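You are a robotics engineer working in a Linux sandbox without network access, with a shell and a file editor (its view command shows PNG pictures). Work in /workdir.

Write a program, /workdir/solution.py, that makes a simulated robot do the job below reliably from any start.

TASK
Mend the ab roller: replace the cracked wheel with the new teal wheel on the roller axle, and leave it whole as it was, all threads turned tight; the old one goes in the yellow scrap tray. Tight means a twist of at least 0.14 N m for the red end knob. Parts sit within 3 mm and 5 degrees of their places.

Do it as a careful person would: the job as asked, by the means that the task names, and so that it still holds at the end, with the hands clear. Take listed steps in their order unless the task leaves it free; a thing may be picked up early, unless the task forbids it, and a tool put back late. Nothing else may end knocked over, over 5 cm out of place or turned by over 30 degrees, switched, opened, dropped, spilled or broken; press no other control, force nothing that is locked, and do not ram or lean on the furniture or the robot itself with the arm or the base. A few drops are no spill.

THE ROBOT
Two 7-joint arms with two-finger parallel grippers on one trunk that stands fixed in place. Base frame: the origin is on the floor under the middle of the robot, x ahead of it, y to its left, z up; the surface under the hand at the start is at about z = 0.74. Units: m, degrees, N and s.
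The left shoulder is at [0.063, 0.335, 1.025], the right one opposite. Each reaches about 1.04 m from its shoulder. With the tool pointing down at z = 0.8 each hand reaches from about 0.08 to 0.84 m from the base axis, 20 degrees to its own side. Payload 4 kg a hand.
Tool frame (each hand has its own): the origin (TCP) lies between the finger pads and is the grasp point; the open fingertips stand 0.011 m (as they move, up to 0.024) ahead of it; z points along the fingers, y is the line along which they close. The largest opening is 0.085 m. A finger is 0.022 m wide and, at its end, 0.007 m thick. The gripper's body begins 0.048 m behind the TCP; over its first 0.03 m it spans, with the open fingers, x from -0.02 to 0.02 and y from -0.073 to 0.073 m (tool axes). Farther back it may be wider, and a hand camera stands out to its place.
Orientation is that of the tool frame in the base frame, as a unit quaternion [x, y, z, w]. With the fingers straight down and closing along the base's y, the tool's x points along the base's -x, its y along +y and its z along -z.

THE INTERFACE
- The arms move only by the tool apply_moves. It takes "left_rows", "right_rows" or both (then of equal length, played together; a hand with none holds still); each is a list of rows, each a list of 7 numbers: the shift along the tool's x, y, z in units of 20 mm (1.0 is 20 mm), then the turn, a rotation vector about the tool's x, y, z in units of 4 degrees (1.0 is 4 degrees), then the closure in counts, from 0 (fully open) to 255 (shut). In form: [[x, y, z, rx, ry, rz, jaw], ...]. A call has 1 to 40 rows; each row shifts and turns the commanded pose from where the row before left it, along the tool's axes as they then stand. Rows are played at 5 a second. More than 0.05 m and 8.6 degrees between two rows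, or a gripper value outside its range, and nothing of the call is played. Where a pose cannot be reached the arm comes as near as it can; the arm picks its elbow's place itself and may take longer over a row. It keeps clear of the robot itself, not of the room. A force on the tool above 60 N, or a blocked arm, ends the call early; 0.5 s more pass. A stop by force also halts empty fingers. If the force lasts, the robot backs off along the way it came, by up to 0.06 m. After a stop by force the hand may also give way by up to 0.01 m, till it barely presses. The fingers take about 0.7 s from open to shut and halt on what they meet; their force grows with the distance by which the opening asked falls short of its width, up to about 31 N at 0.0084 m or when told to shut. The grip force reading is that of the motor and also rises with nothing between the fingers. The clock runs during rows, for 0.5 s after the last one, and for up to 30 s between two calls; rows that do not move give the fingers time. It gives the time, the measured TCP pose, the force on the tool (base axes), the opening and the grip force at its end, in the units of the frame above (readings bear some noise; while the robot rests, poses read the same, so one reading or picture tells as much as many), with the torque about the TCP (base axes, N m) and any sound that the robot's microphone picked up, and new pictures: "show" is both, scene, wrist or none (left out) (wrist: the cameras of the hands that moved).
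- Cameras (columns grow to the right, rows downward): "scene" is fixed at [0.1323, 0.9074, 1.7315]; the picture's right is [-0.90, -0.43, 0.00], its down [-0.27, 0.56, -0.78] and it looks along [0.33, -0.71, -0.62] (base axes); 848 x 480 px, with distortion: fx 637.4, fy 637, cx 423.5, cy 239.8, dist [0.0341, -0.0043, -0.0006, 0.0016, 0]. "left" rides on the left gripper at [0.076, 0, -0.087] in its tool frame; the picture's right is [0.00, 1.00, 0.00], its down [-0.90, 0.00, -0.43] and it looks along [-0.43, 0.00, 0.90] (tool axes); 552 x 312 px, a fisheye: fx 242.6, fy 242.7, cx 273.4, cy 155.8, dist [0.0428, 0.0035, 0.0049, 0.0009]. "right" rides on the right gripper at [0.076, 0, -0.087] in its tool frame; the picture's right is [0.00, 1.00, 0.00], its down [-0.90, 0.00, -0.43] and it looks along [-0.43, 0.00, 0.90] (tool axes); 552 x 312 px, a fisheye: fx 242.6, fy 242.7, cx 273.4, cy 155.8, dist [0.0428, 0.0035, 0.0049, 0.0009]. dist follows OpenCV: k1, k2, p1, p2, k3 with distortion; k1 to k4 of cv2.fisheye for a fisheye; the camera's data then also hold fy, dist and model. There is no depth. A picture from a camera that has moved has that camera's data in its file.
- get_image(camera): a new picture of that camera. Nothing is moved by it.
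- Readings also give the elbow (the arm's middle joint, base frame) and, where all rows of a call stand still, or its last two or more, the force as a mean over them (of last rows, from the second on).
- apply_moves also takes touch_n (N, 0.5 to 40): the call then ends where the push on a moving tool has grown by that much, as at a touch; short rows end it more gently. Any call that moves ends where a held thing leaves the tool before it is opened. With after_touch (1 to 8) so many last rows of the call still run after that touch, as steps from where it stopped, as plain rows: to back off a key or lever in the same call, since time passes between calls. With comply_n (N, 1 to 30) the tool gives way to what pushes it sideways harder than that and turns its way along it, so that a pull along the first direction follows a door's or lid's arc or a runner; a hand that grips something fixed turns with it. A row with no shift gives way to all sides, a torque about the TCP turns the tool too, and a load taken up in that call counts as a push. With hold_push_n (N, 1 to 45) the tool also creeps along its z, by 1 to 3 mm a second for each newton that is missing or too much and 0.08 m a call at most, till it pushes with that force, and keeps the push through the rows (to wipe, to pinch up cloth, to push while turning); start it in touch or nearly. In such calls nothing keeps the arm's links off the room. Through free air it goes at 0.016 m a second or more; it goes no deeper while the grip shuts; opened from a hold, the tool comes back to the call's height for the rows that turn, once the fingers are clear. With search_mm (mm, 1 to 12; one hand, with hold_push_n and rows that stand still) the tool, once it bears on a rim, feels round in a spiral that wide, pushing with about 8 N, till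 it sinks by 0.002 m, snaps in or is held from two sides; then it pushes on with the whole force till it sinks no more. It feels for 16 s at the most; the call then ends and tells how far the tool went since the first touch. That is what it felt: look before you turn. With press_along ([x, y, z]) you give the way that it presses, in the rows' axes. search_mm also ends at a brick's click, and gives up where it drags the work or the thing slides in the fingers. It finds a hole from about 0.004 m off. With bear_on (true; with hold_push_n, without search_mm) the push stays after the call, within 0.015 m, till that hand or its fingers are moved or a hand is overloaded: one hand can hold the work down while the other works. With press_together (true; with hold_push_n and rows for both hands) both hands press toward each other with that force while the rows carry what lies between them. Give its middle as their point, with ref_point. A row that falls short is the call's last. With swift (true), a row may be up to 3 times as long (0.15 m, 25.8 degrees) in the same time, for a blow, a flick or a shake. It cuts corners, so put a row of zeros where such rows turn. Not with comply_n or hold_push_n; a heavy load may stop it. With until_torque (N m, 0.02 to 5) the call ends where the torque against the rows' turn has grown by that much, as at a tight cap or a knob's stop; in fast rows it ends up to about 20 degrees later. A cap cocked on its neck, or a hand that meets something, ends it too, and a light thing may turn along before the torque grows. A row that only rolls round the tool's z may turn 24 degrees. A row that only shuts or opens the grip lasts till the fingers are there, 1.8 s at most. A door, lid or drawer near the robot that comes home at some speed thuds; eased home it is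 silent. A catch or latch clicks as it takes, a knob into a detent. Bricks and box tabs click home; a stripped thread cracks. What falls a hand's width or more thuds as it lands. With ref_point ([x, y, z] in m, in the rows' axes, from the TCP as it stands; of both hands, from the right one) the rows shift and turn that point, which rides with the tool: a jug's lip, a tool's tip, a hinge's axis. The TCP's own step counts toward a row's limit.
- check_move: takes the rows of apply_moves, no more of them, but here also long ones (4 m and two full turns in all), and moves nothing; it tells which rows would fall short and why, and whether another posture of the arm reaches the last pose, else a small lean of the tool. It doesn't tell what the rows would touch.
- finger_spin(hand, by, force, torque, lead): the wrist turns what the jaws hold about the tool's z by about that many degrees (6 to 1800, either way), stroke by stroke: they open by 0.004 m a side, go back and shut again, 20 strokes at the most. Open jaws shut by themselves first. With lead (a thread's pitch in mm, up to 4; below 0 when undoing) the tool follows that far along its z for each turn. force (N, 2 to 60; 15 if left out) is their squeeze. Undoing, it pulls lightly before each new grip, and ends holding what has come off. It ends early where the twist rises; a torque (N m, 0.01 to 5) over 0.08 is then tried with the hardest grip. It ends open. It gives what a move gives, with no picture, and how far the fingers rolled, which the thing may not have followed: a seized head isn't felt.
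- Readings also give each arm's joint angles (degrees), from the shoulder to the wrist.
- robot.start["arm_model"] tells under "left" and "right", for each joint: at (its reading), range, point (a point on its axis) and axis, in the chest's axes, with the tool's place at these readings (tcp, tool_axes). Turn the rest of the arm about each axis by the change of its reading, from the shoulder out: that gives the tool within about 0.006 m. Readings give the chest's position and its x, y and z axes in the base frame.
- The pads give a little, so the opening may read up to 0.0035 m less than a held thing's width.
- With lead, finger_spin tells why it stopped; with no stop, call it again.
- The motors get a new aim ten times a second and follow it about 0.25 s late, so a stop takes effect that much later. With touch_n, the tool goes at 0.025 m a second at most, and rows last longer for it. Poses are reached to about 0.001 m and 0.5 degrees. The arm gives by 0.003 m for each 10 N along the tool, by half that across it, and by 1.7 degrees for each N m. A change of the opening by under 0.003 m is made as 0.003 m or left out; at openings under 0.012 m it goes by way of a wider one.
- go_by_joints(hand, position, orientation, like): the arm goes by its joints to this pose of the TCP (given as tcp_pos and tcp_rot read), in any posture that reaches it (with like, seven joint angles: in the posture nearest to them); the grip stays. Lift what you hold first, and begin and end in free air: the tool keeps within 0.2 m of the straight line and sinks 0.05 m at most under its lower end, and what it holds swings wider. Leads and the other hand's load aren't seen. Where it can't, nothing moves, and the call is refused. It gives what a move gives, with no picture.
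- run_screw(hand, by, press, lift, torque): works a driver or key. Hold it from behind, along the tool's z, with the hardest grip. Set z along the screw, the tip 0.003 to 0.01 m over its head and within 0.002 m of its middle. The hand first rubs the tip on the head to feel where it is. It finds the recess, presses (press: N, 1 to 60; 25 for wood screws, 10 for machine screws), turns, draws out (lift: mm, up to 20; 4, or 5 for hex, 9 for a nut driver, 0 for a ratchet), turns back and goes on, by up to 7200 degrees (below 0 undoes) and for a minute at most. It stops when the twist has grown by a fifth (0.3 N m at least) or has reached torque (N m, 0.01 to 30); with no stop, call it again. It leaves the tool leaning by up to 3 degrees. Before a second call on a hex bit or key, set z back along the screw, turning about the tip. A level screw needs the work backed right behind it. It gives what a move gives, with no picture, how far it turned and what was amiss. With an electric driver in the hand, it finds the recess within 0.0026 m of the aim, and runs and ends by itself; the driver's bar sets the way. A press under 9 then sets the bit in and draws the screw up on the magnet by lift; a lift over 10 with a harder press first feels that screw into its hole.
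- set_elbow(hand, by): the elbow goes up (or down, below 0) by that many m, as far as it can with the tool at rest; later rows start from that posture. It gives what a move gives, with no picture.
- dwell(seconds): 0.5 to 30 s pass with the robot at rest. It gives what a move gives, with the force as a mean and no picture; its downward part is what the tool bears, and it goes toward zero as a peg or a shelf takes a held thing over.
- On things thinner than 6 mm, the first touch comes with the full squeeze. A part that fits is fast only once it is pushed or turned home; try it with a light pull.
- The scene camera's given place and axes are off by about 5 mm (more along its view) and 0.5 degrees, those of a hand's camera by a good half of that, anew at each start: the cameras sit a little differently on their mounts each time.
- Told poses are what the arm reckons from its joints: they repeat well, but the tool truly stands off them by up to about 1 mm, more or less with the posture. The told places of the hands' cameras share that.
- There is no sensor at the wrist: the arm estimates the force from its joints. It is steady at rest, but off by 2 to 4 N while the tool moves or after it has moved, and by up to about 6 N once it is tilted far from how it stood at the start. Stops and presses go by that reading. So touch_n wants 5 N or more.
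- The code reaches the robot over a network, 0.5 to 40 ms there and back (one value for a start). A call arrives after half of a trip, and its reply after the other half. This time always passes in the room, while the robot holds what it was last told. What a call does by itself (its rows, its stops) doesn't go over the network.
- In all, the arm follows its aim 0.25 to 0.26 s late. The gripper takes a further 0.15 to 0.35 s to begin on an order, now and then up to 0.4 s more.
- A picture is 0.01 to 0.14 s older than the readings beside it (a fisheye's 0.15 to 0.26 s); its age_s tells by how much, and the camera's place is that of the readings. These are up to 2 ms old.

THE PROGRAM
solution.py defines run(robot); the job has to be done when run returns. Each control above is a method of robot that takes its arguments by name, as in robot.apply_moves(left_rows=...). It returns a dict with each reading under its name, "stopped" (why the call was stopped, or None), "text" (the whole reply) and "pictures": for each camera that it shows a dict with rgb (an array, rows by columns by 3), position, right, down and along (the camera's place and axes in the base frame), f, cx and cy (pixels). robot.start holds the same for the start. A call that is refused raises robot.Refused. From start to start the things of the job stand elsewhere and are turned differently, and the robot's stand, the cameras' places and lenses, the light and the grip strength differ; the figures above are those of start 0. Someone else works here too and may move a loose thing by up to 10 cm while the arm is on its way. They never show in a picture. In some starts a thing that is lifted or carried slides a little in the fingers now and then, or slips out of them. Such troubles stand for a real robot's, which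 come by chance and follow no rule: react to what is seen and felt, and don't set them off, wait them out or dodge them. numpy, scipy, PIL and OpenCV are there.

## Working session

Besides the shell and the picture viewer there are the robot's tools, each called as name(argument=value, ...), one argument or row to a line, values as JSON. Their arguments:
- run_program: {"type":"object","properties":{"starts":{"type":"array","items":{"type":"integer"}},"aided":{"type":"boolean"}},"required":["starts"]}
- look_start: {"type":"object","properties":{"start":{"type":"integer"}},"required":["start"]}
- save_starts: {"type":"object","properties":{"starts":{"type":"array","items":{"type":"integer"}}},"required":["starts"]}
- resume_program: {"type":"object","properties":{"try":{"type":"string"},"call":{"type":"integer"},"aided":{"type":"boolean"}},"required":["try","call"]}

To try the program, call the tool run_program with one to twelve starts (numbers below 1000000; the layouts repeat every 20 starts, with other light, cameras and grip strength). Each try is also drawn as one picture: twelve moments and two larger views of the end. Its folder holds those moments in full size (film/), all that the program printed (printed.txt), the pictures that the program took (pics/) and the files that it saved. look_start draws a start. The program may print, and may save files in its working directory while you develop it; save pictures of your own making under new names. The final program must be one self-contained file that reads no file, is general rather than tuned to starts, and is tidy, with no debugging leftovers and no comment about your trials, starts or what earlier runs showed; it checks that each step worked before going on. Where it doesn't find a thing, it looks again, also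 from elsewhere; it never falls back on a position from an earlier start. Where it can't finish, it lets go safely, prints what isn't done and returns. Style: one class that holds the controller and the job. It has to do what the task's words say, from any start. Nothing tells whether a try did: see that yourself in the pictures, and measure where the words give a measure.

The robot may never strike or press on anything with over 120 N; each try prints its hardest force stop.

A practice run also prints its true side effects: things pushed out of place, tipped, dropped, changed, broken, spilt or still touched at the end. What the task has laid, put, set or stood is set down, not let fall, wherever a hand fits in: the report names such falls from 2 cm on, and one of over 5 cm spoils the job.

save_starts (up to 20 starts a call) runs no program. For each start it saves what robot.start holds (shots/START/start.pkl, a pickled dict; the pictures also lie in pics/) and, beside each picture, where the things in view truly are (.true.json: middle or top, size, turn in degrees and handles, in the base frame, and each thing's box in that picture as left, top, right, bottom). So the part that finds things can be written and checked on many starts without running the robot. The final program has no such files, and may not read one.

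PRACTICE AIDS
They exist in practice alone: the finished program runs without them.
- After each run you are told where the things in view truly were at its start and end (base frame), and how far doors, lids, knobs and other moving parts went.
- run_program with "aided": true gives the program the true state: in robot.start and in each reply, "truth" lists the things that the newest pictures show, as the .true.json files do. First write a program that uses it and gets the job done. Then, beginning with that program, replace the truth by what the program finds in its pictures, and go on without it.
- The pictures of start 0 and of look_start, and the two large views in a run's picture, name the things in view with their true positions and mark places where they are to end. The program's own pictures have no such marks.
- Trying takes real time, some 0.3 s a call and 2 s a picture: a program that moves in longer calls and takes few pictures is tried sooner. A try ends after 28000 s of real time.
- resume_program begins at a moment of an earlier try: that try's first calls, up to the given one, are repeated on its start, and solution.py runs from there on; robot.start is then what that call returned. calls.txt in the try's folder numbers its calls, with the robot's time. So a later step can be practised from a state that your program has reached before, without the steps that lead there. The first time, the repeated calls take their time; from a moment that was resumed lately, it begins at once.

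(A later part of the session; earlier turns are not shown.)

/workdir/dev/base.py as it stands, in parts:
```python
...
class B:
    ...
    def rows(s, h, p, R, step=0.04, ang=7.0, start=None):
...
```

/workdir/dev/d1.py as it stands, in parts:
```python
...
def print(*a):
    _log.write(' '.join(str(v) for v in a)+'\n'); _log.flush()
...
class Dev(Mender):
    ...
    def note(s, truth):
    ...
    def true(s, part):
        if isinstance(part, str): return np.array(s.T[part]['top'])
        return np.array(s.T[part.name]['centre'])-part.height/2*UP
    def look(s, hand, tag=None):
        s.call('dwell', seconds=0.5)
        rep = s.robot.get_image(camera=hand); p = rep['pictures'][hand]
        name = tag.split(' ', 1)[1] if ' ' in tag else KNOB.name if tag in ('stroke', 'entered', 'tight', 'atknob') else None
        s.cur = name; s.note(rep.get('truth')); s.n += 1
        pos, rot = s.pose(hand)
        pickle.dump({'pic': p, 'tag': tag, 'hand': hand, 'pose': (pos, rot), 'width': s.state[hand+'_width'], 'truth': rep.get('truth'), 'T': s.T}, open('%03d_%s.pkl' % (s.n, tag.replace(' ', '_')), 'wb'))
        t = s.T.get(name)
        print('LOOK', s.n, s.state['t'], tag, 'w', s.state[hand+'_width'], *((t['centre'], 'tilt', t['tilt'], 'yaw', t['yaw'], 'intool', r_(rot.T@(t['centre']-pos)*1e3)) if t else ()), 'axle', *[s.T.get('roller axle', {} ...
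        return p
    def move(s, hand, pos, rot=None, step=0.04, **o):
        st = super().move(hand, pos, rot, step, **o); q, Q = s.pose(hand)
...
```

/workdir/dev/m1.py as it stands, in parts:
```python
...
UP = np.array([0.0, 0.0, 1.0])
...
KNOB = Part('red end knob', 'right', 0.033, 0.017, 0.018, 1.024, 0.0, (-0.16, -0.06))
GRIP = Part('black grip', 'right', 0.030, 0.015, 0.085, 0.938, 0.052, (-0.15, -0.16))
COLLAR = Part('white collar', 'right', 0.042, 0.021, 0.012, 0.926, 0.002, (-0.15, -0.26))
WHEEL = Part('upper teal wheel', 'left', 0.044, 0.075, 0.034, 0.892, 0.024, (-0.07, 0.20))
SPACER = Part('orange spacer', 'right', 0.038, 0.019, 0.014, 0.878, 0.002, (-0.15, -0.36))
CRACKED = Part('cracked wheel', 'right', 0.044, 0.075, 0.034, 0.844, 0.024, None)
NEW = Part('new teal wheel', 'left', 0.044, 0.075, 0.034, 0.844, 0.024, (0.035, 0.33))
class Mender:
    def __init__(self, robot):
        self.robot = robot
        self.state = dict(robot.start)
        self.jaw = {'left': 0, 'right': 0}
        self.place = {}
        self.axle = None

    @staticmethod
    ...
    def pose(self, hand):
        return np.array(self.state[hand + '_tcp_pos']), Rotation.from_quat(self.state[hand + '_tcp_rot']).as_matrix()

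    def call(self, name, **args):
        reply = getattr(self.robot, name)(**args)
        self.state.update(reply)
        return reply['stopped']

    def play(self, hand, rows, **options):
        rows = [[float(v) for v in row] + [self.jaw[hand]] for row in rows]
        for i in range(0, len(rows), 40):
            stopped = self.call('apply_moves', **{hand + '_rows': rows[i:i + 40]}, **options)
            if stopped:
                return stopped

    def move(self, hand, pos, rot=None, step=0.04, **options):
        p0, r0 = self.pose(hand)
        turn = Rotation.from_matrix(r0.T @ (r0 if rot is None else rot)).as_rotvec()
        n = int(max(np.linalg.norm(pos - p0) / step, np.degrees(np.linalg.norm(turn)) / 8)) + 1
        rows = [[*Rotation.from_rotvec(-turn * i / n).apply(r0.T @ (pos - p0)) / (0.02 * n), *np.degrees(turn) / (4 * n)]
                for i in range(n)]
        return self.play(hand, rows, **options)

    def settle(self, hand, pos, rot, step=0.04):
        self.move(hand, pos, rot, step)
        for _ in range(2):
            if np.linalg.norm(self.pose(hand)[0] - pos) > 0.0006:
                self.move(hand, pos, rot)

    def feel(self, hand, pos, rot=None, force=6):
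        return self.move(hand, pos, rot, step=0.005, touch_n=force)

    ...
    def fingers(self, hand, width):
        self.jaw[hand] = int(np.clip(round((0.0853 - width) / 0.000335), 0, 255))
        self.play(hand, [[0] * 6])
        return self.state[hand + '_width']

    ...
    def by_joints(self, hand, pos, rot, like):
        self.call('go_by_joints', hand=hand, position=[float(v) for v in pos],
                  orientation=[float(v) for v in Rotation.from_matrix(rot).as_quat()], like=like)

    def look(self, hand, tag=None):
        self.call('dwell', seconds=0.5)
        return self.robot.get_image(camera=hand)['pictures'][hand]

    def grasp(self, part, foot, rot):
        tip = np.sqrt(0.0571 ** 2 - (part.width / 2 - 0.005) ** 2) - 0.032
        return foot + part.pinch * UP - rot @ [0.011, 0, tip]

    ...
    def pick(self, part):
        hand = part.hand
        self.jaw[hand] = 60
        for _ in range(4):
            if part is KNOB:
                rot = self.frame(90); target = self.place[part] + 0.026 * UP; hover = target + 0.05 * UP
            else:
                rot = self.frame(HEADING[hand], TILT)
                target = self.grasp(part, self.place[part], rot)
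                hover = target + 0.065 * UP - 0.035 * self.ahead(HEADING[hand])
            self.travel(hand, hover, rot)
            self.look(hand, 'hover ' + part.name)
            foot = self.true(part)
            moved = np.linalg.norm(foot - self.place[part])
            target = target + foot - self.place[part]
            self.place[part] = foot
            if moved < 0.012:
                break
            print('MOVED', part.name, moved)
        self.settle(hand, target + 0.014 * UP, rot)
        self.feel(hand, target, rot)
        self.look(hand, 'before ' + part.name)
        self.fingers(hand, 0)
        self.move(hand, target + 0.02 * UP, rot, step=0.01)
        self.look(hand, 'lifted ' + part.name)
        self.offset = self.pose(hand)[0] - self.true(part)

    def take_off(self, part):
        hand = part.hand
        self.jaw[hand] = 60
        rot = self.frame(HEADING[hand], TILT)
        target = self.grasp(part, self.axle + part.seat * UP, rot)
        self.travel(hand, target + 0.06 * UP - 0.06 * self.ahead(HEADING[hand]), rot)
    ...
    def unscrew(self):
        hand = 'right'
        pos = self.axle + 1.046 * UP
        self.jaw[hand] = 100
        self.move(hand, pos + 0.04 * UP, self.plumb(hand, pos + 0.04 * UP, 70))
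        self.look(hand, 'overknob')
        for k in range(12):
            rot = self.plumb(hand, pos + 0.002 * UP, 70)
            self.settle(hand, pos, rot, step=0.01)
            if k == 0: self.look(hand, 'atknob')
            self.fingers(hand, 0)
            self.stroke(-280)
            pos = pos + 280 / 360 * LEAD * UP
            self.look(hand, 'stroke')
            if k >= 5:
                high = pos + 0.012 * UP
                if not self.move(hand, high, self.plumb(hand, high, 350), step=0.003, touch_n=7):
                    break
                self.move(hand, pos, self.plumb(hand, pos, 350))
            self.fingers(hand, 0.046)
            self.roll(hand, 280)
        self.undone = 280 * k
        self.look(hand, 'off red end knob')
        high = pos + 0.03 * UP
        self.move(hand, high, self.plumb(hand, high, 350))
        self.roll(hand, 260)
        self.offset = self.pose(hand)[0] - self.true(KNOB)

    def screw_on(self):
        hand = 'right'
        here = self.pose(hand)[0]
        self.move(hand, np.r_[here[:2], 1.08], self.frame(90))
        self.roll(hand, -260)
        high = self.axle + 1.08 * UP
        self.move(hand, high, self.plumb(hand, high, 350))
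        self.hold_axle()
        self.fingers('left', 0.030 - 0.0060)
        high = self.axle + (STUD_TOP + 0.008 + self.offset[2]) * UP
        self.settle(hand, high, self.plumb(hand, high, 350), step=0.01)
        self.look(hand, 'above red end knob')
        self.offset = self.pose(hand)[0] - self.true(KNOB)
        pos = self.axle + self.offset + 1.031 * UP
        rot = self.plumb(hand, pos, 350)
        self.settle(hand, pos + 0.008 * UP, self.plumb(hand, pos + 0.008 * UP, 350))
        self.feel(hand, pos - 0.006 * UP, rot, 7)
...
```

```bash
cd /workdir; grep -E "RETRY|MOVED|!!|TIGHT|TW\+|grip w|entered|atknob|Trace" runs/010_start6/log.txt | cut -c1-200; grep -E "^TW" runs/010_start6/log.txt | tail -16; python3 - <<'E'
import re, numpy as np
for s in (6,10):
    E=[]; 
    for l in open(f'/workdir/runs/010_start{s}/log.txt'):
        m=re.match(r'  go (.) (\[.*?\]) err (\[.*?\]) (\S+) F (\[.*?\]) J (\[.*?\]) (.*)',l)
        if m:
            e=np.linalg.norm(eval(m[3])); J=np.array(eval(m[6])); lim=np.array([175,126,175,145,175,117,175]); mg=(lim-abs(J)).min()
            E.append(e)
            if (e>3 and not m[7]) or mg<8 or float(m[4])>1.2 or m[7]: print(s,m[1],m[2],m[3],m[4],m[5],J.astype(int).tolist() if mg<8 else '',m[7][:22])
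    print(np.percentile(E,[25,50,75,90]))
E
```

```text
LOOK 22 98.8 atknob w 0.0524 [0.64, -0.02, 1.033] tilt 0 yaw -90.0 intool [-0.1, -0.6, 13.1] axle [0.64, -0.02, 0.894] -90.0
LOOK 34 276.2 onaxle black grip w 0.0649 [0.64, -0.019, 0.98] tilt 0 yaw -89.0 intool [12.0, 0.5, 117.3] axle [0.64, -0.019, 0.894] -89.0
LOOK 35 282.4 gripped black grip w 0.0283 [0.641, -0.019, 0.981] tilt 1 yaw -89.0 intool [17.0, -0.7, 30.8] axle [0.64, -0.019, 0.894] -89.0
LOOK 36 288.9 off black grip w 0.0283 [0.641, -0.02, 1.089] tilt 1 yaw -89.0 intool [17.1, -0.9, 31.2] axle [0.64, -0.019, 0.894] -89.0
LOOK 37 294.1 lowered black grip w 0.0283 [0.491, -0.181, 0.805] tilt 1 yaw -90.0 intool [18.2, -0.2, 31.0] axle [0.64, -0.019, 0.894] -89.0
LOOK 38 299.1 parked black grip w 0.0649 [0.49, -0.181, 0.79] tilt 0 yaw -89.0 intool [36.4, -0.2, 102.2] axle [0.64, -0.019, 0.894] -89.0
LOOK 84 589.6 hover black grip w 0.0649 [0.49, -0.181, 0.79] tilt 0 yaw -89.0 intool [35.8, -0.6, 102.0] axle [0.64, -0.02, 0.894] -88.0
LOOK 85 594.3 before black grip w 0.0649 [0.49, -0.181, 0.79] tilt 0 yaw -89.0 intool [17.8, 0.1, 31.6] axle [0.64, -0.02, 0.894] -88.0
LOOK 86 597.9 lifted black grip w 0.0239 [0.491, -0.18, 0.809] tilt 0 yaw -90.0 intool [17.4, -0.7, 31.8] axle [0.64, -0.02, 0.894] -88.0
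LOOK 87 604.3 above black grip w 0.0239 [0.64, -0.019, 1.09] tilt 0 yaw -90.0 intool [16.7, -0.8, 31.6] axle [0.64, -0.02, 0.894] -88.0
LOOK 88 605.4 watch black grip w 0.0644 [0.64, -0.019, 1.09] tilt 0 yaw -90.0 intool [-166.1, 40.4, 142.3] axle [0.64, -0.02, 0.894] -88.0
RETRY black grip 1.0138
LOOK 89 618.1 seated black grip w 0.0644 [0.64, -0.019, 0.98] tilt 0 yaw -90.0 intool [13.0, -1.1, 116.0] axle [0.64, -0.02, 0.894] -88.0
LOOK 95 673.7 entered w 0.0329 [0.639, -0.021, 1.04] tilt 0 yaw -9.0 intool [0.4, 0.6, 17.9] axle [0.639, -0.02, 0.894] -88.0
TW+ (0.43, 0.19)
TW+ (0.28, 0.13)
TIGHT 2170 (0.28, 0.13) (-0.06, 0.49)
TW 1715 (-0.05, 0.4) (0.07, 0.54)
TW 1750 (-0.05, 0.4) (-0.09, 0.55)
TW 1785 (-0.05, 0.4) (-0.09, 0.57)
TW 1820 (-0.05, 0.4) (-0.04, 0.47)
TW 1855 (-0.05, 0.4) (0.05, 0.62)
TW 1890 (-0.05, 0.4) (-0.04, 0.53)
TW 1925 (-0.05, 0.4) (0.04, 0.65)
TW 1960 (-0.05, 0.4) (-0.02, 0.63)
TW 1995 (0.03, 0.62) (0.01, 0.59)
TW 2030 (0.03, 0.62) (0.03, 0.66)
TW 2065 (0.03, 0.62) (0.02, 0.75)
TW 2100 (0.03, 0.62) (0.03, 0.64)
TW 2135 (0.03, 0.62) (0.08, 0.51)
TW 2170 (0.03, 0.62) (0.2, 0.35)
TW+ (0.43, 0.19)
TW+ (0.28, 0.13)
6 l [0.659, 0.3269, 1.085] [-0.5, -0.7, 0.8] 0.1 [-0.9, 1.4, -1.5] [-10, 50, 31, 39, -63, 112, -71] 
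6 l [0.6749, 0.3167, 0.788] [-0.4, 0.2, 7.6] 0.1 [-1.0, 1.6, -1.4]  STOP stopped in row 5 
6 l [0.6748, 0.3517, 1.085] [0.0, 0.3, 0.6] 0.2 [-0.9, 2.0, -1.6] [-15, 56, 27, 26, -64, 116, -77] 
6 r [0.64, -0.02, 1.086] [-0.3, 0.7, 0.3] 0.4 [0.7, -1.0, 0.0] [32, 54, 38, 13, -34, 110, -133] 
6 r [0.64, -0.02, 1.046] [-0.8, -0.1, 0.3] 0.6 [0.9, 0.7, -0.1] [32, 58, 37, 12, -34, 111, -134] 
6 r [0.64, -0.02, 1.0638] [-0.4, -0.6, -12.8] 0.7 [0.3, 0.0, 0.3]  STOP stopped in row 4 
6 r [0.64, -0.02, 1.0648] [-0.5, -1.2, -11.4] 0.7 [-0.2, 0.2, -1.2]  STOP stopped in row 4 
6 r [0.64, -0.02, 1.0838] [0.5, 0.8, 0.4] 0.2 [1.2, -0.2, -1.1] [27, 56, -8, 9, 8, 110, 141] 
6 r [0.49, -0.188, 0.8174] [-0.1, -0.9, 8.4] 0.2 [2.6, 0.2, 0.7]  STOP stopped in row 5 
6 r [0.49, -0.2871, 0.7663] [1.1, -0.2, 8.6] 0.3 [1.3, -0.9, 0.7]  STOP stopped in row 5 
6 l [0.57, 0.1869, 0.7881] [-0.2, -0.4, 7.9] 0.3 [-1.1, 1.2, -1.7]  STOP stopped in row 5 
6 r [0.49, -0.3875, 0.7667] [-0.1, -0.9, 7.9] 0.0 [0.7, -0.5, 0.4]  STOP stopped in row 5 
6 r [0.65, -0.2419, 0.7921] [0.0, 0.9, 8.7] 0.3 [0.3, -0.3, -0.4]  STOP stopped in row 5 
6 l [0.675, 0.3519, 1.085] [-0.3, -0.2, -0.3] 0.2 [-2.3, 2.0, -1.2] [-18, 55, 13, 25, -53, 113, -79] 
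6 l [0.6753, 0.3165, 1.0948] [0.7, -0.4, -0.7] 0.4 [-1.4, 0.6, -4.1] [-14, 53, 13, 29, -52, 111, -80] 
6 l [0.6403, -0.013, 0.8853] [0.3, -0.1, 7.9] 0.3 [-2.3, 0.4, -1.8]  STOP stopped in row 4 
6 r [0.6396, -0.0286, 0.8962] [0.5, 0.3, 7.8] 0.5 [0.7, 0.2, 1.2]  STOP stopped in row 4 
6 l [0.6405, -0.0135, 0.933] [0.5, 0.0, 7.7] 0.3 [-2.4, 4.0, 0.5]  STOP stopped in row 4 
6 r [0.6391, -0.0283, 0.9429] [0.4, -0.1, 8.4] 0.1 [1.3, 0.8, 0.8]  STOP stopped in row 4 
6 r [0.6393, -0.0288, 1.077] [-0.2, -0.1, 13.8] 0.3 [0.0, -0.7, -0.7]  STOP stopped in row 9 
6 r [0.6393, -0.0268, 1.007] [0.8, -0.2, 7.7] 0.2 [0.4, 0.5, -0.6]  STOP stopped in row 4 
6 r [0.64, -0.02, 1.0687] [-0.1, 0.6, -0.3] 0.1 [-0.8, -0.3, 0.4] [24, 58, -49, 12, 44, 110, 136] 
6 r [0.64, -0.02, 1.0687] [0.5, -1.1, 1.0] 0.2 [-0.4, -0.4, 1.0] [24, 58, -48, 12, 44, 110, 136] 
6 r [0.64, -0.02, 1.0687] [-0.3, 0.7, -1.5] 0.7 [0.3, -0.6, 0.6] [25, 59, -48, 9, 45, 111, 138] 
6 r [0.6396, -0.0216, 1.0657] [-0.1, 0.6, 0.2] 0.3 [0.7, -0.3, -0.4] [24, 58, -48, 12, 44, 110, 136] 
6 r [0.6396, -0.0216, 1.0657] [0.4, -0.8, 0.4] 0.3 [0.7, 0.1, -0.2] [24, 59, -48, 12, 44, 110, 136] 
6 r [0.6396, -0.0216, 1.0657] [0.1, 0.6, -1.3] 0.5 [0.2, -0.6, -0.9] [25, 60, -48, 9, 45, 112, 138] 
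6 r [0.6396, -0.0216, 1.0517] [-1.1, -0.2, 6.2] 0.3 [1.6, -0.5, 0.0]  STOP stopped in row 3 
[0.64419325 0.91104336 1.28646657 1.966655  ]
10 r [0.42, -0.3, 1.16] [-0.4, -0.6, 0.7] 0.2 [0.3, 1.1, -0.9] [8, 6, 4, 79, -1, 95, 176] 
10 l [0.5247, 0.3678, 0.7884] [0.4, -0.2, 8.1] 0.1 [-0.8, 1.0, 1.3]  STOP stopped in row 5 
10 l [0.5237, 0.4022, 1.085] [1.5, -0.1, -0.6] 0.0 [-0.5, 0.9, 1.2] [-15, 36, 30, 68, -48, 110, -49] 
10 r [0.49, 0.03, 1.0638] [0.2, 0.2, -11.7] 0.3 [0.5, -0.6, -1.0]  STOP stopped in row 3 
10 r [0.49, 0.03, 1.0648] [0.4, -0.2, -11.8] 0.3 [0.3, 1.2, -2.6]  STOP stopped in row 3 
10 r [0.34, -0.138, 0.8404] [-1.2, 0.8, -0.3] 0.0 [-0.5, 1.7, 0.0] [20, 35, 32, 139, -79, 61, -9] 
10 r [0.34, -0.138, 0.8174] [-0.7, -0.3, 8.2] 0.2 [-0.1, 0.6, 1.7] [19, 38, 31, 139, -82, 61, -6] STOP stopped in row 5 
10 r [0.34, -0.2371, 0.7663] [0.5, -1.2, 8.2] 0.3 [-1.2, 0.7, 1.3]  STOP stopped in row 5 
10 l [0.42, 0.2369, 0.7881] [-0.3, -0.2, 7.6] 0.2 [0.4, 0.7, 1.1]  STOP stopped in row 5 
10 r [0.34, -0.3375, 0.7667] [-0.1, -1.0, 8.3] 0.2 [0.2, -0.1, 0.8]  STOP stopped in row 5 
10 r [0.5, -0.1919, 0.7921] [-0.3, -0.4, 8.8] 0.2 [-0.8, 1.1, -1.4]  STOP stopped in row 5 
10 l [0.525, 0.4019, 1.085] [-0.2, 0.0, 1.3] 0.2 [-1.6, 2.7, 0.7] [-14, 36, 32, 68, -49, 111, -49] 
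10 l [0.4894, 0.037, 0.8853] [0.7, 1.1, 7.6] 0.3 [-1.3, 0.7, 1.7]  STOP stopped in row 4 
10 r [0.4899, 0.0221, 0.8971] [0.5, -0.4, 7.8] 0.3 [0.6, 1.4, 1.6]  STOP stopped in row 4 
10 l [0.4899, 0.0378, 0.9322] [0.4, 0.0, 7.9] 0.4 [0.0, 0.8, 1.7]  STOP stopped in row 4 
10 r [0.6888, 0.4091, 1.3438] [-105.8, -191.6, -147.5] 1.3 [-0.3, 0.3, 1.0]  
10 r [0.6888, 0.4091, 1.2798] [-103.6, -185.6, -82.5] 2.1 [-1.2, 0.4, 1.9]  
10 r [0.6888, 0.4091, 1.2618] [-103.0, -179.5, -64.1] 2.9 [-0.8, -0.4, 0.7]  
10 r [0.6888, 0.3491, 1.3298] [-102.2, -119.0, -131.2] 3.0 [-0.8, -0.3, 0.4]  
10 r [0.34, -0.137, 0.8389] [0.6, -0.3, -0.3] 0.2 [-1.1, 0.3, 0.7] [23, 36, 35, 138, -79, 64, -9] 
10 r [0.34, -0.137, 0.8389] [0.1, 0.6, -0.3] 0.2 [-1.5, 0.6, 0.8] [23, 36, 35, 138, -79, 63, -9] 
10 r [0.34, -0.137, 0.8389] [-0.5, -1.2, 0.5] 0.5 [-0.8, 1.0, 0.7] [22, 36, 35, 139, -80, 63, -8] 
10 r [0.34, -0.137, 0.8249] [-0.1, 0.7, -0.6] 0.2 [-0.1, 0.6, 1.6] [22, 39, 34, 139, -82, 64, -6] 
10 r [0.34, -0.137, 0.8449] [-0.3, 0.2, -0.2] 0.5 [0.2, 1.6, -0.1] [23, 35, 35, 138, -78, 62, -11] 
10 r [0.4899, 0.0229, 1.0764] [0.5, 0.7, 14.8] 0.2 [-0.9, 1.3, 0.5]  STOP stopped in row 9 
10 r [0.4887, 0.0299, 1.0517] [-0.1, 0.0, 6.2] 0.3 [0.1, 1.0, 0.6]  STOP stopped in row 3 
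[0.57445626 0.84852814 1.24496405 1.89304855]
```

View /workdir/runs/010_start6/film.png

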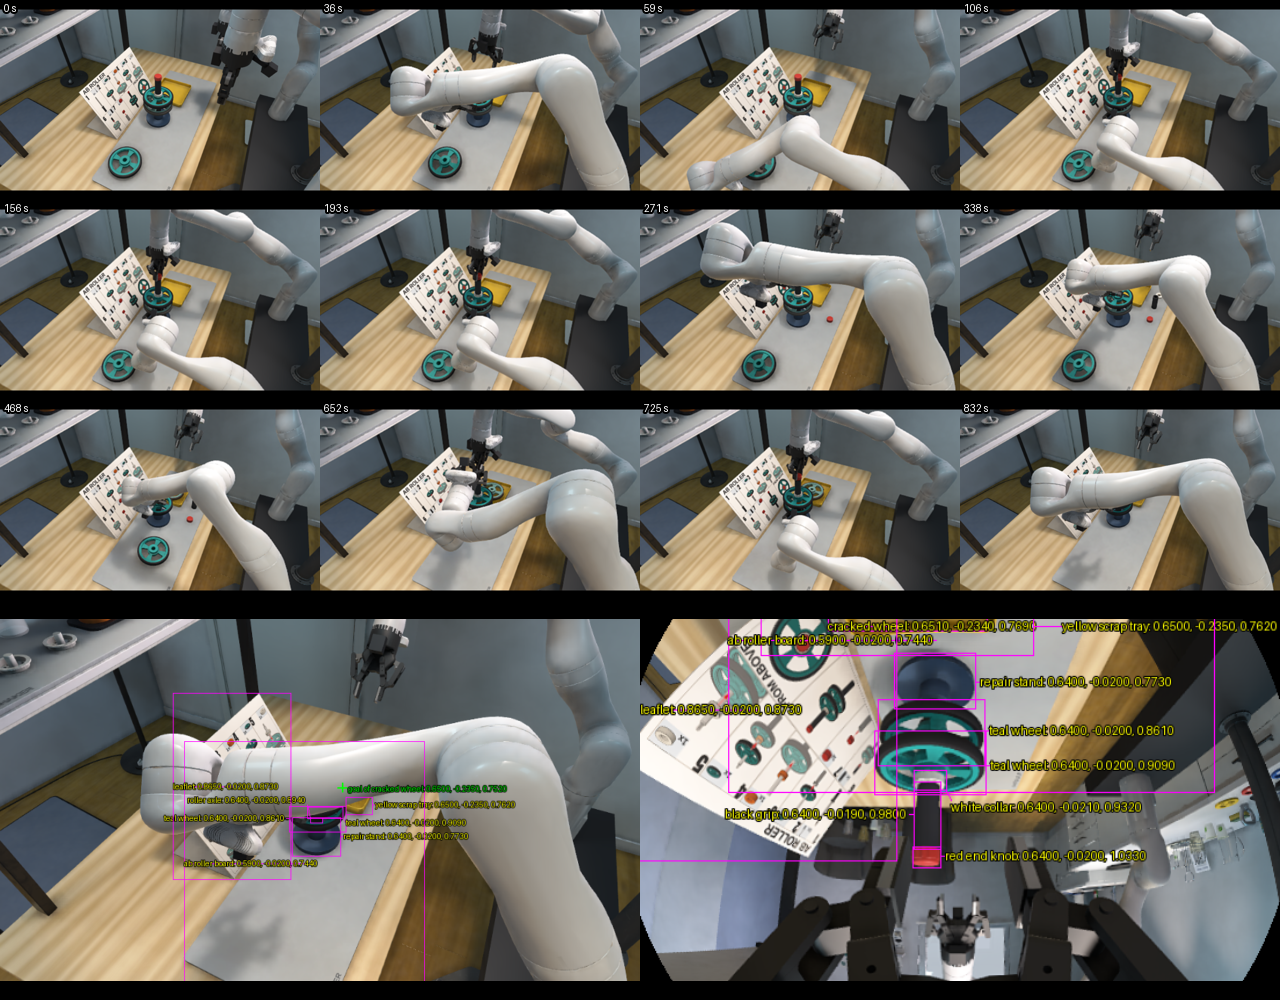

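```bash
cd /workdir
python3 - <<'E'
s=open('dev/m1.py').read()
s=s.replace("""        self.place = {}
""","""        self.place = {}
        self.aim = {hand: self.pose(hand) for hand in self.jaw}
""")
s=s.replace("""            stopped = self.call('apply_moves', **{hand + '_rows': rows[i:i + 40]}, **options)
            if stopped:
                return stopped
""","""            pos, rot = self.aim[hand]
            for row in rows[i:i + 40]:
                pos, rot = pos + 0.02 * rot @ row[:3], rot @ Rotation.from_rotvec(np.radians(row[3:6]) * 4).as_matrix()
            stopped = self.call('apply_moves', **{hand + '_rows': rows[i:i + 40]}, **options)
            true_pos, true_rot = self.pose(hand)
            off = Rotation.from_matrix(rot.T @ true_rot).as_rotvec()
            gain = 1 if stopped or np.linalg.norm(true_pos - pos) > 0.004 or np.linalg.norm(off) > 0.03 else 0.35
            self.aim[hand] = pos + gain * (true_pos - pos), rot @ Rotation.from_rotvec(gain * off).as_matrix()
            if stopped:
                return stopped
""")
s=s.replace("        p0, r0 = self.pose(hand)\n        turn","        p0, r0 = self.aim[hand]\n        turn")
s=s.replace("like=like)\n","like=like)\n        self.aim[hand] = self.pose(hand)\n")
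s=s.replace("""        self.settle(hand, target + 0.014 * UP, rot)
        self.feel(hand, target, rot)
        self.look(hand, 'before ' + part.name)
""","""        self.settle(hand, target + 0.014 * UP, rot)
        self.look(hand, 'near ' + part.name)
        if np.linalg.norm(self.true(part) - self.place[part]) < 0.004:
            self.feel(hand, target, rot)
        self.look(hand, 'before ' + part.name)
        self.peek()
        if np.linalg.norm(self.true(part) - self.place[part]) > 0.004:
            print('MOVED LATE', part.name, self.true(part) - self.place[part])
            self.move(hand, self.pose(hand)[0] + 0.15 * UP)
            self.look(hand, 'search ' + part.name)
            self.place[part] = self.true(part)
            return self.pick(part)
""")
s=s.replace("self.fingers('left', 0.030 - 0.0060)","self.fingers('left', 0.030 - 0.0088 * min(1, 22 / self.state['left_gripper_force']))")
s=s.replace("            self.look(hand, 'stroke')\n            if k >= 5","            if k >= 5").replace("            self.look(hand, 'stroke')\n","")
s=s.replace("target = self.place[part] + 0.026 * UP","target = self.place[part] + 0.0255 * UP")
open('dev/m1.py','w').write(s)
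d=open('dev/d1.py').read()
d=d.replace("        return p\n","""        if t and tag.split()[0] in ('lifted', 'off', 'above', 'lowered'):
            part = [q for q in (KNOB, GRIP, COLLAR, WHEEL, SPACER, CRACKED, NEW) if q.name == name][0]
            if s.state[hand+'_width'] < 0.015 or np.linalg.norm(t['centre']-pos) > 0.08:
                print('LOST', name); s.call('dwell', seconds=2); s.peek(); s.look('left', 'lost '+name); s.look('right', 'lost '+name); s.look('right', 'lost '+name); raise RuntimeError('lost')
        return p
    def peek(s): s.note(s.robot.get_image(camera='scene').get('truth'))
""")
open('dev/d1.py','w').write(d)
E
cat dev/m1.py dev/d1.py > solution.py; cd /tmp && python3 -c "exec(open('/workdir/solution.py').read())"
```

```text
(no output)
```

run_program(
  starts=[0,1,2,3,4,5,7,8,9,11,12,13],
  aided=true,
)

```text
start 0: the program ran to its end; ended at 808 s after 556 calls; force stops 0; side effects: none; picture: runs/011_start0/film.png
truly, at the start (base frame, m): teal wheel middle [0.578, 0.221, 0.765], turned 140.0 degrees; orange spacer middle [0.59, 0.03, 0.885], turned -90.0 degrees; teal wheel middle [0.59, 0.03, 0.909], turned -90.0 degrees; white collar middle [0.59, 0.03, 0.932], turned -90.0 degrees; black grip middle [0.59, 0.03, 0.98], turned -90.0 degrees; red end knob middle [0.59, 0.03, 1.033], turned -90.0 degrees; cracked wheel middle [0.59, 0.03, 0.861], turned -90.0 degrees; scrap top [0.6, -0.185, 0.752], turned -90.0 degrees; roller axle middle [0.59, 0.03, 0.894], turned -90.0 degrees
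truly, at the end (base frame, m): teal wheel middle [0.59, 0.031, 0.861], turned 130.0 degrees; orange spacer middle [0.59, 0.03, 0.885], turned -48.0 degrees; teal wheel middle [0.59, 0.03, 0.909], turned -49.0 degrees; white collar middle [0.589, 0.03, 0.932], turned -57.0 degrees; black grip middle [0.589, 0.031, 0.98], turned -49.0 degrees; red end knob middle [0.589, 0.03, 1.033], turned -24.0 degrees; cracked wheel middle [0.6, -0.184, 0.769], turned -39.0 degrees; scrap top [0.6, -0.185, 0.752], turned -90.0 degrees; roller axle middle [0.589, 0.03, 0.894], turned -47.0 degrees; yellow scrap tray middle [0.6, -0.185, 0.762], turned -90.0 degrees; repair stand middle [0.59, 0.03, 0.773], turned -90.0 degrees; ab roller board middle [0.54, 0.03, 0.744], turned -90.0 degrees; leaflet middle [0.815, 0.03, 0.873], turned -90.0 degrees

start 1: the program ran to its end; ended at 759 s after 539 calls; force stops 0; side effects: none; picture: runs/011_start1/film.png
truly, at the start (base frame, m): teal wheel middle [0.506, 0.21, 0.765], turned 156.0 degrees; orange spacer middle [0.49, -0.07, 0.885], turned -90.0 degrees; teal wheel middle [0.49, -0.07, 0.909], turned -90.0 degrees; white collar middle [0.49, -0.07, 0.932], turned -90.0 degrees; black grip middle [0.49, -0.07, 0.98], turned -90.0 degrees; red end knob middle [0.49, -0.07, 1.033], turned -90.0 degrees; cracked wheel middle [0.49, -0.07, 0.861], turned -90.0 degrees; scrap top [0.5, -0.285, 0.752], turned -90.0 degrees; roller axle middle [0.49, -0.07, 0.894], turned -90.0 degrees
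truly, at the end (base frame, m): teal wheel middle [0.49, -0.069, 0.861], turned 145.0 degrees; orange spacer middle [0.49, -0.069, 0.885], turned -100.0 degrees; teal wheel middle [0.49, -0.069, 0.909], turned -100.0 degrees; white collar middle [0.49, -0.07, 0.932], turned -101.0 degrees; black grip middle [0.49, -0.069, 0.98], turned -100.0 degrees; red end knob middle [0.49, -0.069, 1.033], turned -24.0 degrees; cracked wheel middle [0.5, -0.286, 0.769], turned -87.0 degrees; scrap top [0.5, -0.285, 0.752], turned -90.0 degrees; roller axle middle [0.49, -0.069, 0.894], turned -98.0 degrees; yellow scrap tray middle [0.5, -0.285, 0.762], turned -90.0 degrees; repair stand middle [0.49, -0.07, 0.773], turned -90.0 degrees; ab roller board middle [0.44, -0.07, 0.744], turned -90.0 degrees; leaflet middle [0.715, -0.07, 0.873], turned -90.0 degrees

start 2: the program ran to its end; ended at 808 s after 553 calls; force stops 0; side effects: none; picture: runs/011_start2/film.png
truly, at the start (base frame, m): teal wheel middle [0.56, 0.264, 0.765], turned 178.0 degrees; orange spacer middle [0.54, 0.03, 0.885], turned -90.0 degrees; teal wheel middle [0.54, 0.03, 0.909], turned -90.0 degrees; white collar middle [0.54, 0.03, 0.932], turned -90.0 degrees; black grip middle [0.54, 0.03, 0.98], turned -90.0 degrees; red end knob middle [0.54, 0.03, 1.033], turned -90.0 degrees; cracked wheel middle [0.54, 0.03, 0.861], turned -90.0 degrees; scrap top [0.55, -0.185, 0.752], turned -90.0 degrees; roller axle middle [0.54, 0.03, 0.894], turned -90.0 degrees
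truly, at the end (base frame, m): teal wheel middle [0.539, 0.03, 0.861], turned 162.0 degrees; orange spacer middle [0.54, 0.029, 0.885], turned -106.0 degrees; teal wheel middle [0.54, 0.03, 0.909], turned -105.0 degrees; white collar middle [0.54, 0.03, 0.932], turned -105.0 degrees; black grip middle [0.539, 0.029, 0.98], turned -105.0 degrees; red end knob middle [0.539, 0.03, 1.033], turned -27.0 degrees; cracked wheel middle [0.55, -0.185, 0.769], turned -89.0 degrees; scrap top [0.55, -0.185, 0.752], turned -90.0 degrees; roller axle middle [0.539, 0.03, 0.894], turned -105.0 degrees; yellow scrap tray middle [0.55, -0.185, 0.762], turned -90.0 degrees; repair stand middle [0.54, 0.03, 0.773], turned -90.0 degrees; ab roller board middle [0.49, 0.03, 0.744], turned -90.0 degrees; leaflet middle [0.767, 0.03, 0.873], turned -90.0 degrees

start 3: the program ran to its end; ended at 816 s after 569 calls; force stops 0; side effects: none; picture: runs/011_start3/film.png
truly, at the start (base frame, m): teal wheel middle [0.517, 0.311, 0.765], turned 96.0 degrees; orange spacer middle [0.54, 0.08, 0.885], turned -90.0 degrees; teal wheel middle [0.54, 0.08, 0.909], turned -90.0 degrees; white collar middle [0.54, 0.08, 0.932], turned -90.0 degrees; black grip middle [0.54, 0.08, 0.98], turned -90.0 degrees; red end knob middle [0.54, 0.08, 1.033], turned -90.0 degrees; cracked wheel middle [0.54, 0.08, 0.861], turned -90.0 degrees; scrap top [0.55, -0.135, 0.752], turned -90.0 degrees; roller axle middle [0.54, 0.08, 0.894], turned -90.0 degrees
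truly, at the end (base frame, m): teal wheel middle [0.539, 0.079, 0.861], turned 79.0 degrees; orange spacer middle [0.54, 0.08, 0.885], turned -102.0 degrees; teal wheel middle [0.54, 0.08, 0.909], turned -102.0 degrees; white collar middle [0.54, 0.08, 0.932], turned -102.0 degrees; black grip middle [0.54, 0.08, 0.98], turned -102.0 degrees; red end knob middle [0.54, 0.08, 1.033], turned -24.0 degrees; cracked wheel middle [0.55, -0.135, 0.769], turned -89.0 degrees; scrap top [0.55, -0.135, 0.752], turned -90.0 degrees; roller axle middle [0.54, 0.08, 0.894], turned -101.0 degrees; yellow scrap tray middle [0.55, -0.135, 0.762], turned -90.0 degrees; repair stand middle [0.54, 0.08, 0.773], turned -90.0 degrees; ab roller board middle [0.49, 0.08, 0.744], turned -90.0 degrees; leaflet middle [0.765, 0.08, 0.873], turned -90.0 degrees

start 4: the program ran to its end; ended at 70 s after 73 calls; force stops 0; side effects: none; picture: runs/011_start4/film.png
truly, at the start (base frame, m): teal wheel middle [0.414, 0.105, 0.765], turned -171.0 degrees; orange spacer middle [0.49, -0.12, 0.885], turned -90.0 degrees; teal wheel middle [0.49, -0.12, 0.909], turned -90.0 degrees; white collar middle [0.49, -0.12, 0.932], turned -90.0 degrees; black grip middle [0.49, -0.12, 0.98], turned -90.0 degrees; red end knob middle [0.49, -0.12, 1.033], turned -90.0 degrees; cracked wheel middle [0.49, -0.12, 0.861], turned -90.0 degrees; scrap top [0.5, -0.335, 0.752], turned -90.0 degrees; roller axle middle [0.49, -0.12, 0.894], turned -90.0 degrees
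truly, at the end (base frame, m): teal wheel middle [0.517, 0.204, 0.765], turned -171.0 degrees; orange spacer middle [0.49, -0.12, 0.885], turned -90.0 degrees; teal wheel middle [0.49, -0.12, 0.909], turned -90.0 degrees; white collar middle [0.49, -0.12, 0.932], turned -90.0 degrees; black grip middle [0.49, -0.12, 0.98], turned -90.0 degrees; red end knob middle [0.49, -0.12, 1.033], turned -90.0 degrees; cracked wheel middle [0.49, -0.12, 0.861], turned -90.0 degrees; scrap top [0.5, -0.335, 0.752], turned -90.0 degrees; roller axle middle [0.49, -0.12, 0.894], turned -90.0 degrees; yellow scrap tray middle [0.5, -0.335, 0.762], turned -90.0 degrees; repair stand middle [0.49, -0.12, 0.773], turned -90.0 degrees; ab roller board middle [0.44, -0.12, 0.744], turned -90.0 degrees; leaflet middle [0.715, -0.12, 0.873], turned -90.0 degrees

start 5: the program ran to its end; ended at 806 s after 551 calls; force stops 0; side effects: none; picture: runs/011_start5/film.png
truly, at the start (base frame, m): teal wheel middle [0.534, 0.223, 0.765], turned -126.0 degrees; orange spacer middle [0.59, 0.03, 0.885], turned -90.0 degrees; teal wheel middle [0.59, 0.03, 0.909], turned -90.0 degrees; white collar middle [0.59, 0.03, 0.932], turned -90.0 degrees; black grip middle [0.59, 0.03, 0.98], turned -90.0 degrees; red end knob middle [0.59, 0.03, 1.033], turned -90.0 degrees; cracked wheel middle [0.59, 0.03, 0.861], turned -90.0 degrees; scrap top [0.6, -0.185, 0.752], turned -90.0 degrees; roller axle middle [0.59, 0.03, 0.894], turned -90.0 degrees; ab roller board middle [0.54, 0.03, 0.744], turned -90.0 degrees; repair stand middle [0.59, 0.03, 0.773], turned -90.0 degrees
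truly, at the end (base frame, m): teal wheel middle [0.59, 0.03, 0.861], turned -140.0 degrees; teal wheel middle [0.59, 0.03, 0.909], turned -103.0 degrees; white collar middle [0.59, 0.03, 0.932], turned -104.0 degrees; black grip middle [0.589, 0.031, 0.98], turned -103.0 degrees; red end knob middle [0.589, 0.03, 1.033], turned -25.0 degrees; cracked wheel middle [0.6, -0.184, 0.769], turned -90.0 degrees; scrap top [0.6, -0.185, 0.752], turned -90.0 degrees; roller axle middle [0.589, 0.03, 0.894], turned -103.0 degrees; yellow scrap tray middle [0.6, -0.185, 0.762], turned -90.0 degrees; repair stand middle [0.59, 0.03, 0.773], turned -90.0 degrees; ab roller board middle [0.54, 0.03, 0.744], turned -90.0 degrees; leaflet middle [0.815, 0.03, 0.873], turned -90.0 degrees

start 7: the program ran to its end; ended at 779 s after 559 calls; force stops 0; side effects: none; picture: runs/011_start7/film.png
truly, at the start (base frame, m): teal wheel middle [0.502, 0.22, 0.765], turned 25.0 degrees; orange spacer middle [0.49, -0.07, 0.885], turned -90.0 degrees; teal wheel middle [0.49, -0.07, 0.909], turned -90.0 degrees; white collar middle [0.49, -0.07, 0.932], turned -90.0 degrees; black grip middle [0.49, -0.07, 0.98], turned -90.0 degrees; red end knob middle [0.49, -0.07, 1.033], turned -90.0 degrees; cracked wheel middle [0.49, -0.07, 0.861], turned -90.0 degrees; scrap top [0.5, -0.285, 0.752], turned -90.0 degrees; roller axle middle [0.49, -0.07, 0.894], turned -90.0 degrees; repair stand middle [0.49, -0.07, 0.773], turned -90.0 degrees; ab roller board middle [0.44, -0.07, 0.744], turned -90.0 degrees
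truly, at the end (base frame, m): teal wheel middle [0.489, -0.07, 0.861], turned -22.0 degrees; orange spacer middle [0.49, -0.07, 0.885], turned -134.0 degrees; teal wheel middle [0.489, -0.07, 0.909], turned -136.0 degrees; white collar middle [0.49, -0.07, 0.932], turned -134.0 degrees; black grip middle [0.489, -0.07, 0.98], turned -134.0 degrees; red end knob middle [0.489, -0.07, 1.033], turned -58.0 degrees; cracked wheel middle [0.5, -0.285, 0.769], turned -88.0 degrees; scrap top [0.5, -0.285, 0.752], turned -90.0 degrees; roller axle middle [0.489, -0.07, 0.894], turned -134.0 degrees; yellow scrap tray middle [0.5, -0.285, 0.762], turned -90.0 degrees; repair stand middle [0.49, -0.07, 0.773], turned -90.0 degrees; ab roller board middle [0.44, -0.07, 0.744], turned -90.0 degrees; leaflet middle [0.715, -0.07, 0.873], turned -90.0 degrees

start 8: the program ran to its end; ended at 768 s after 547 calls; force stops 0; side effects: none; picture: runs/011_start8/film.png
truly, at the start (base frame, m): teal wheel middle [0.476, 0.28, 0.765], turned 13.0 degrees; orange spacer middle [0.49, -0.02, 0.885], turned -90.0 degrees; teal wheel middle [0.49, -0.02, 0.909], turned -90.0 degrees; white collar middle [0.49, -0.02, 0.932], turned -90.0 degrees; black grip middle [0.49, -0.02, 0.98], turned -90.0 degrees; red end knob middle [0.49, -0.02, 1.033], turned -90.0 degrees; cracked wheel middle [0.49, -0.02, 0.861], turned -90.0 degrees; scrap top [0.5, -0.235, 0.752], turned -90.0 degrees; roller axle middle [0.49, -0.02, 0.894], turned -90.0 degrees; yellow scrap tray middle [0.5, -0.235, 0.762], turned -90.0 degrees; repair stand middle [0.49, -0.02, 0.773], turned -90.0 degrees; ab roller board middle [0.44, -0.02, 0.744], turned -90.0 degrees; leaflet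 middle [0.715, -0.02, 0.873], turned -90.0 degrees
truly, at the end (base frame, m): teal wheel middle [0.489, -0.019, 0.861], turned 1.0 degrees; teal wheel middle [0.49, -0.02, 0.909], turned -102.0 degrees; white collar middle [0.49, -0.02, 0.932], turned -102.0 degrees; black grip middle [0.489, -0.019, 0.98], turned -101.0 degrees; red end knob middle [0.49, -0.02, 1.033], turned -24.0 degrees; cracked wheel middle [0.501, -0.235, 0.769], turned -88.0 degrees; scrap top [0.5, -0.235, 0.752], turned -90.0 degrees; roller axle middle [0.49, -0.02, 0.894], turned -100.0 degrees; yellow scrap tray middle [0.5, -0.235, 0.762], turned -90.0 degrees; repair stand middle [0.49, -0.02, 0.773], turned -90.0 degrees; ab roller board middle [0.44, -0.02, 0.744], turned -90.0 degrees; leaflet middle [0.715, -0.02, 0.873], turned -90.0 degrees

start 9: the program ran to its end; ended at 802 s after 567 calls; force stops 0; side effects: none; picture: runs/011_start9/film.png
truly, at the start (base frame, m): teal wheel middle [0.426, 0.267, 0.765], turned -153.0 degrees; orange spacer middle [0.49, 0.03, 0.885], turned -90.0 degrees; teal wheel middle [0.49, 0.03, 0.909], turned -90.0 degrees; white collar middle [0.49, 0.03, 0.932], turned -90.0 degrees; black grip middle [0.49, 0.03, 0.98], turned -90.0 degrees; red end knob middle [0.49, 0.03, 1.033], turned -90.0 degrees; cracked wheel middle [0.49, 0.03, 0.861], turned -90.0 degrees; scrap top [0.5, -0.185, 0.752], turned -90.0 degrees; roller axle middle [0.49, 0.03, 0.894], turned -90.0 degrees; repair stand middle [0.49, 0.03, 0.773], turned -90.0 degrees; ab roller board middle [0.44, 0.03, 0.744], turned -90.0 degrees
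truly, at the end (base frame, m): teal wheel middle [0.491, 0.029, 0.861], turned 128.0 degrees; teal wheel middle [0.491, 0.029, 0.909], turned -167.0 degrees; white collar middle [0.491, 0.029, 0.932], turned -168.0 degrees; black grip middle [0.491, 0.03, 0.98], turned -167.0 degrees; red end knob middle [0.49, 0.029, 1.033], turned -93.0 degrees; cracked wheel middle [0.5, -0.184, 0.769], turned -88.0 degrees; scrap top [0.5, -0.185, 0.752], turned -90.0 degrees; roller axle middle [0.49, 0.029, 0.894], turned -167.0 degrees; yellow scrap tray middle [0.5, -0.185, 0.762], turned -90.0 degrees; repair stand middle [0.49, 0.03, 0.773], turned -90.0 degrees; ab roller board middle [0.44, 0.03, 0.744], turned -90.0 degrees; leaflet middle [0.717, 0.032, 0.873], turned -90.0 degrees

start 11: the program ran to its end; ended at 863 s after 591 calls; force stops 1, the hardest at 80 N; side effects: ab axle was pushed out of place; picture: runs/011_start11/film.png
truly, at the start (base frame, m): teal wheel middle [0.519, 0.206, 0.765], turned -41.0 degrees; orange spacer middle [0.59, -0.07, 0.885], turned -90.0 degrees; teal wheel middle [0.59, -0.07, 0.909], turned -90.0 degrees; white collar middle [0.59, -0.07, 0.932], turned -90.0 degrees; black grip middle [0.59, -0.07, 0.98], turned -90.0 degrees; red end knob middle [0.59, -0.07, 1.033], turned -90.0 degrees; cracked wheel middle [0.59, -0.07, 0.861], turned -90.0 degrees; scrap top [0.6, -0.285, 0.752], turned -90.0 degrees; roller axle middle [0.59, -0.07, 0.894], turned -90.0 degrees
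truly, at the end (base frame, m): teal wheel middle [0.604, -0.112, 0.804], turned -38.0 degrees; orange spacer middle [0.61, -0.15, 0.789], turned -160.0 degrees; teal wheel middle [0.62, -0.181, 0.797], turned -72.0 degrees; white collar middle [0.646, -0.295, 0.758], turned -106.0 degrees; black grip middle [0.534, 0.137, 0.762], turned -162.0 degrees; red end knob middle [0.608, -0.095, 0.834], turned -49.0 degrees; cracked wheel middle [0.606, -0.288, 0.86], turned -89.0 degrees; scrap top [0.601, -0.288, 0.752], turned -90.0 degrees; roller axle middle [0.606, -0.289, 0.893], turned -86.0 degrees; yellow scrap tray middle [0.601, -0.288, 0.762], turned -90.0 degrees; repair stand middle [0.59, -0.07, 0.773], turned -90.0 degrees; ab roller board middle [0.54, -0.07, 0.744], turned -90.0 degrees; leaflet middle [0.815, -0.07, 0.873], turned -90.0 degrees

start 12: the program ran to its end; ended at 832 s after 562 calls; force stops 0; side effects: none; picture: runs/011_start12/film.png
truly, at the start (base frame, m): teal wheel middle [0.547, 0.114, 0.765], turned -36.0 degrees; orange spacer middle [0.64, -0.07, 0.885], turned -90.0 degrees; teal wheel middle [0.64, -0.07, 0.909], turned -90.0 degrees; white collar middle [0.64, -0.07, 0.932], turned -90.0 degrees; black grip middle [0.64, -0.07, 0.98], turned -90.0 degrees; red end knob middle [0.64, -0.07, 1.033], turned -90.0 degrees; cracked wheel middle [0.64, -0.07, 0.861], turned -90.0 degrees; scrap top [0.65, -0.285, 0.752], turned -90.0 degrees; roller axle middle [0.64, -0.07, 0.894], turned -90.0 degrees; ab roller board middle [0.59, -0.07, 0.744], turned -90.0 degrees; repair stand middle [0.64, -0.07, 0.773], turned -90.0 degrees
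truly, at the end (base frame, m): teal wheel middle [0.641, -0.07, 0.861], turned -146.0 degrees; teal wheel middle [0.64, -0.071, 0.909], turned 160.0 degrees; white collar middle [0.641, -0.07, 0.932], turned 160.0 degrees; black grip middle [0.64, -0.07, 0.98], turned 160.0 degrees; red end knob middle [0.64, -0.07, 1.033], turned -124.0 degrees; cracked wheel middle [0.65, -0.286, 0.769], turned -89.0 degrees; scrap top [0.65, -0.285, 0.752], turned -90.0 degrees; roller axle middle [0.64, -0.07, 0.894], turned 159.0 degrees; yellow scrap tray middle [0.65, -0.285, 0.762], turned -90.0 degrees; repair stand middle [0.64, -0.07, 0.773], turned -90.0 degrees; ab roller board middle [0.59, -0.07, 0.744], turned -90.0 degrees; leaflet middle [0.865, -0.07, 0.873], turned -90.0 degrees

start 13: the program ran to its end; ended at 612 s after 484 calls; force stops 0; side effects: none; picture: runs/011_start13/film.png
truly, at the start (base frame, m): teal wheel middle [0.465, 0.117, 0.765], turned 71.0 degrees; orange spacer middle [0.49, -0.07, 0.885], turned -90.0 degrees; teal wheel middle [0.49, -0.07, 0.909], turned -90.0 degrees; white collar middle [0.49, -0.07, 0.932], turned -90.0 degrees; black grip middle [0.49, -0.07, 0.98], turned -90.0 degrees; red end knob middle [0.49, -0.07, 1.033], turned -90.0 degrees; cracked wheel middle [0.49, -0.07, 0.861], turned -90.0 degrees; scrap top [0.5, -0.285, 0.752], turned -90.0 degrees; roller axle middle [0.49, -0.07, 0.894], turned -90.0 degrees; yellow scrap tray middle [0.5, -0.285, 0.762], turned -90.0 degrees
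truly, at the end (base frame, m): teal wheel middle [0.49, -0.07, 0.861], turned 71.0 degrees; orange spacer middle [0.49, -0.07, 0.885], turned -78.0 degrees; teal wheel middle [0.49, -0.069, 0.909], turned -89.0 degrees; white collar middle [0.49, -0.07, 0.932], turned -90.0 degrees; black grip middle [0.49, -0.069, 0.98], turned -89.0 degrees; red end knob middle [0.329, -0.13, 0.757], turned 90.0 degrees; cracked wheel middle [0.5, -0.285, 0.769], turned -89.0 degrees; scrap top [0.5, -0.285, 0.752], turned -90.0 degrees; ab roller board middle [0.44, -0.07, 0.744], turned -90.0 degrees; repair stand middle [0.49, -0.07, 0.773], turned -90.0 degrees; roller axle middle [0.491, -0.069, 0.894], turned -88.0 degrees; yellow scrap tray middle [0.5, -0.285, 0.762], turned -90.0 degrees; leaflet middle [0.715, -0.07, 0.873], turned -90.0 degrees
```

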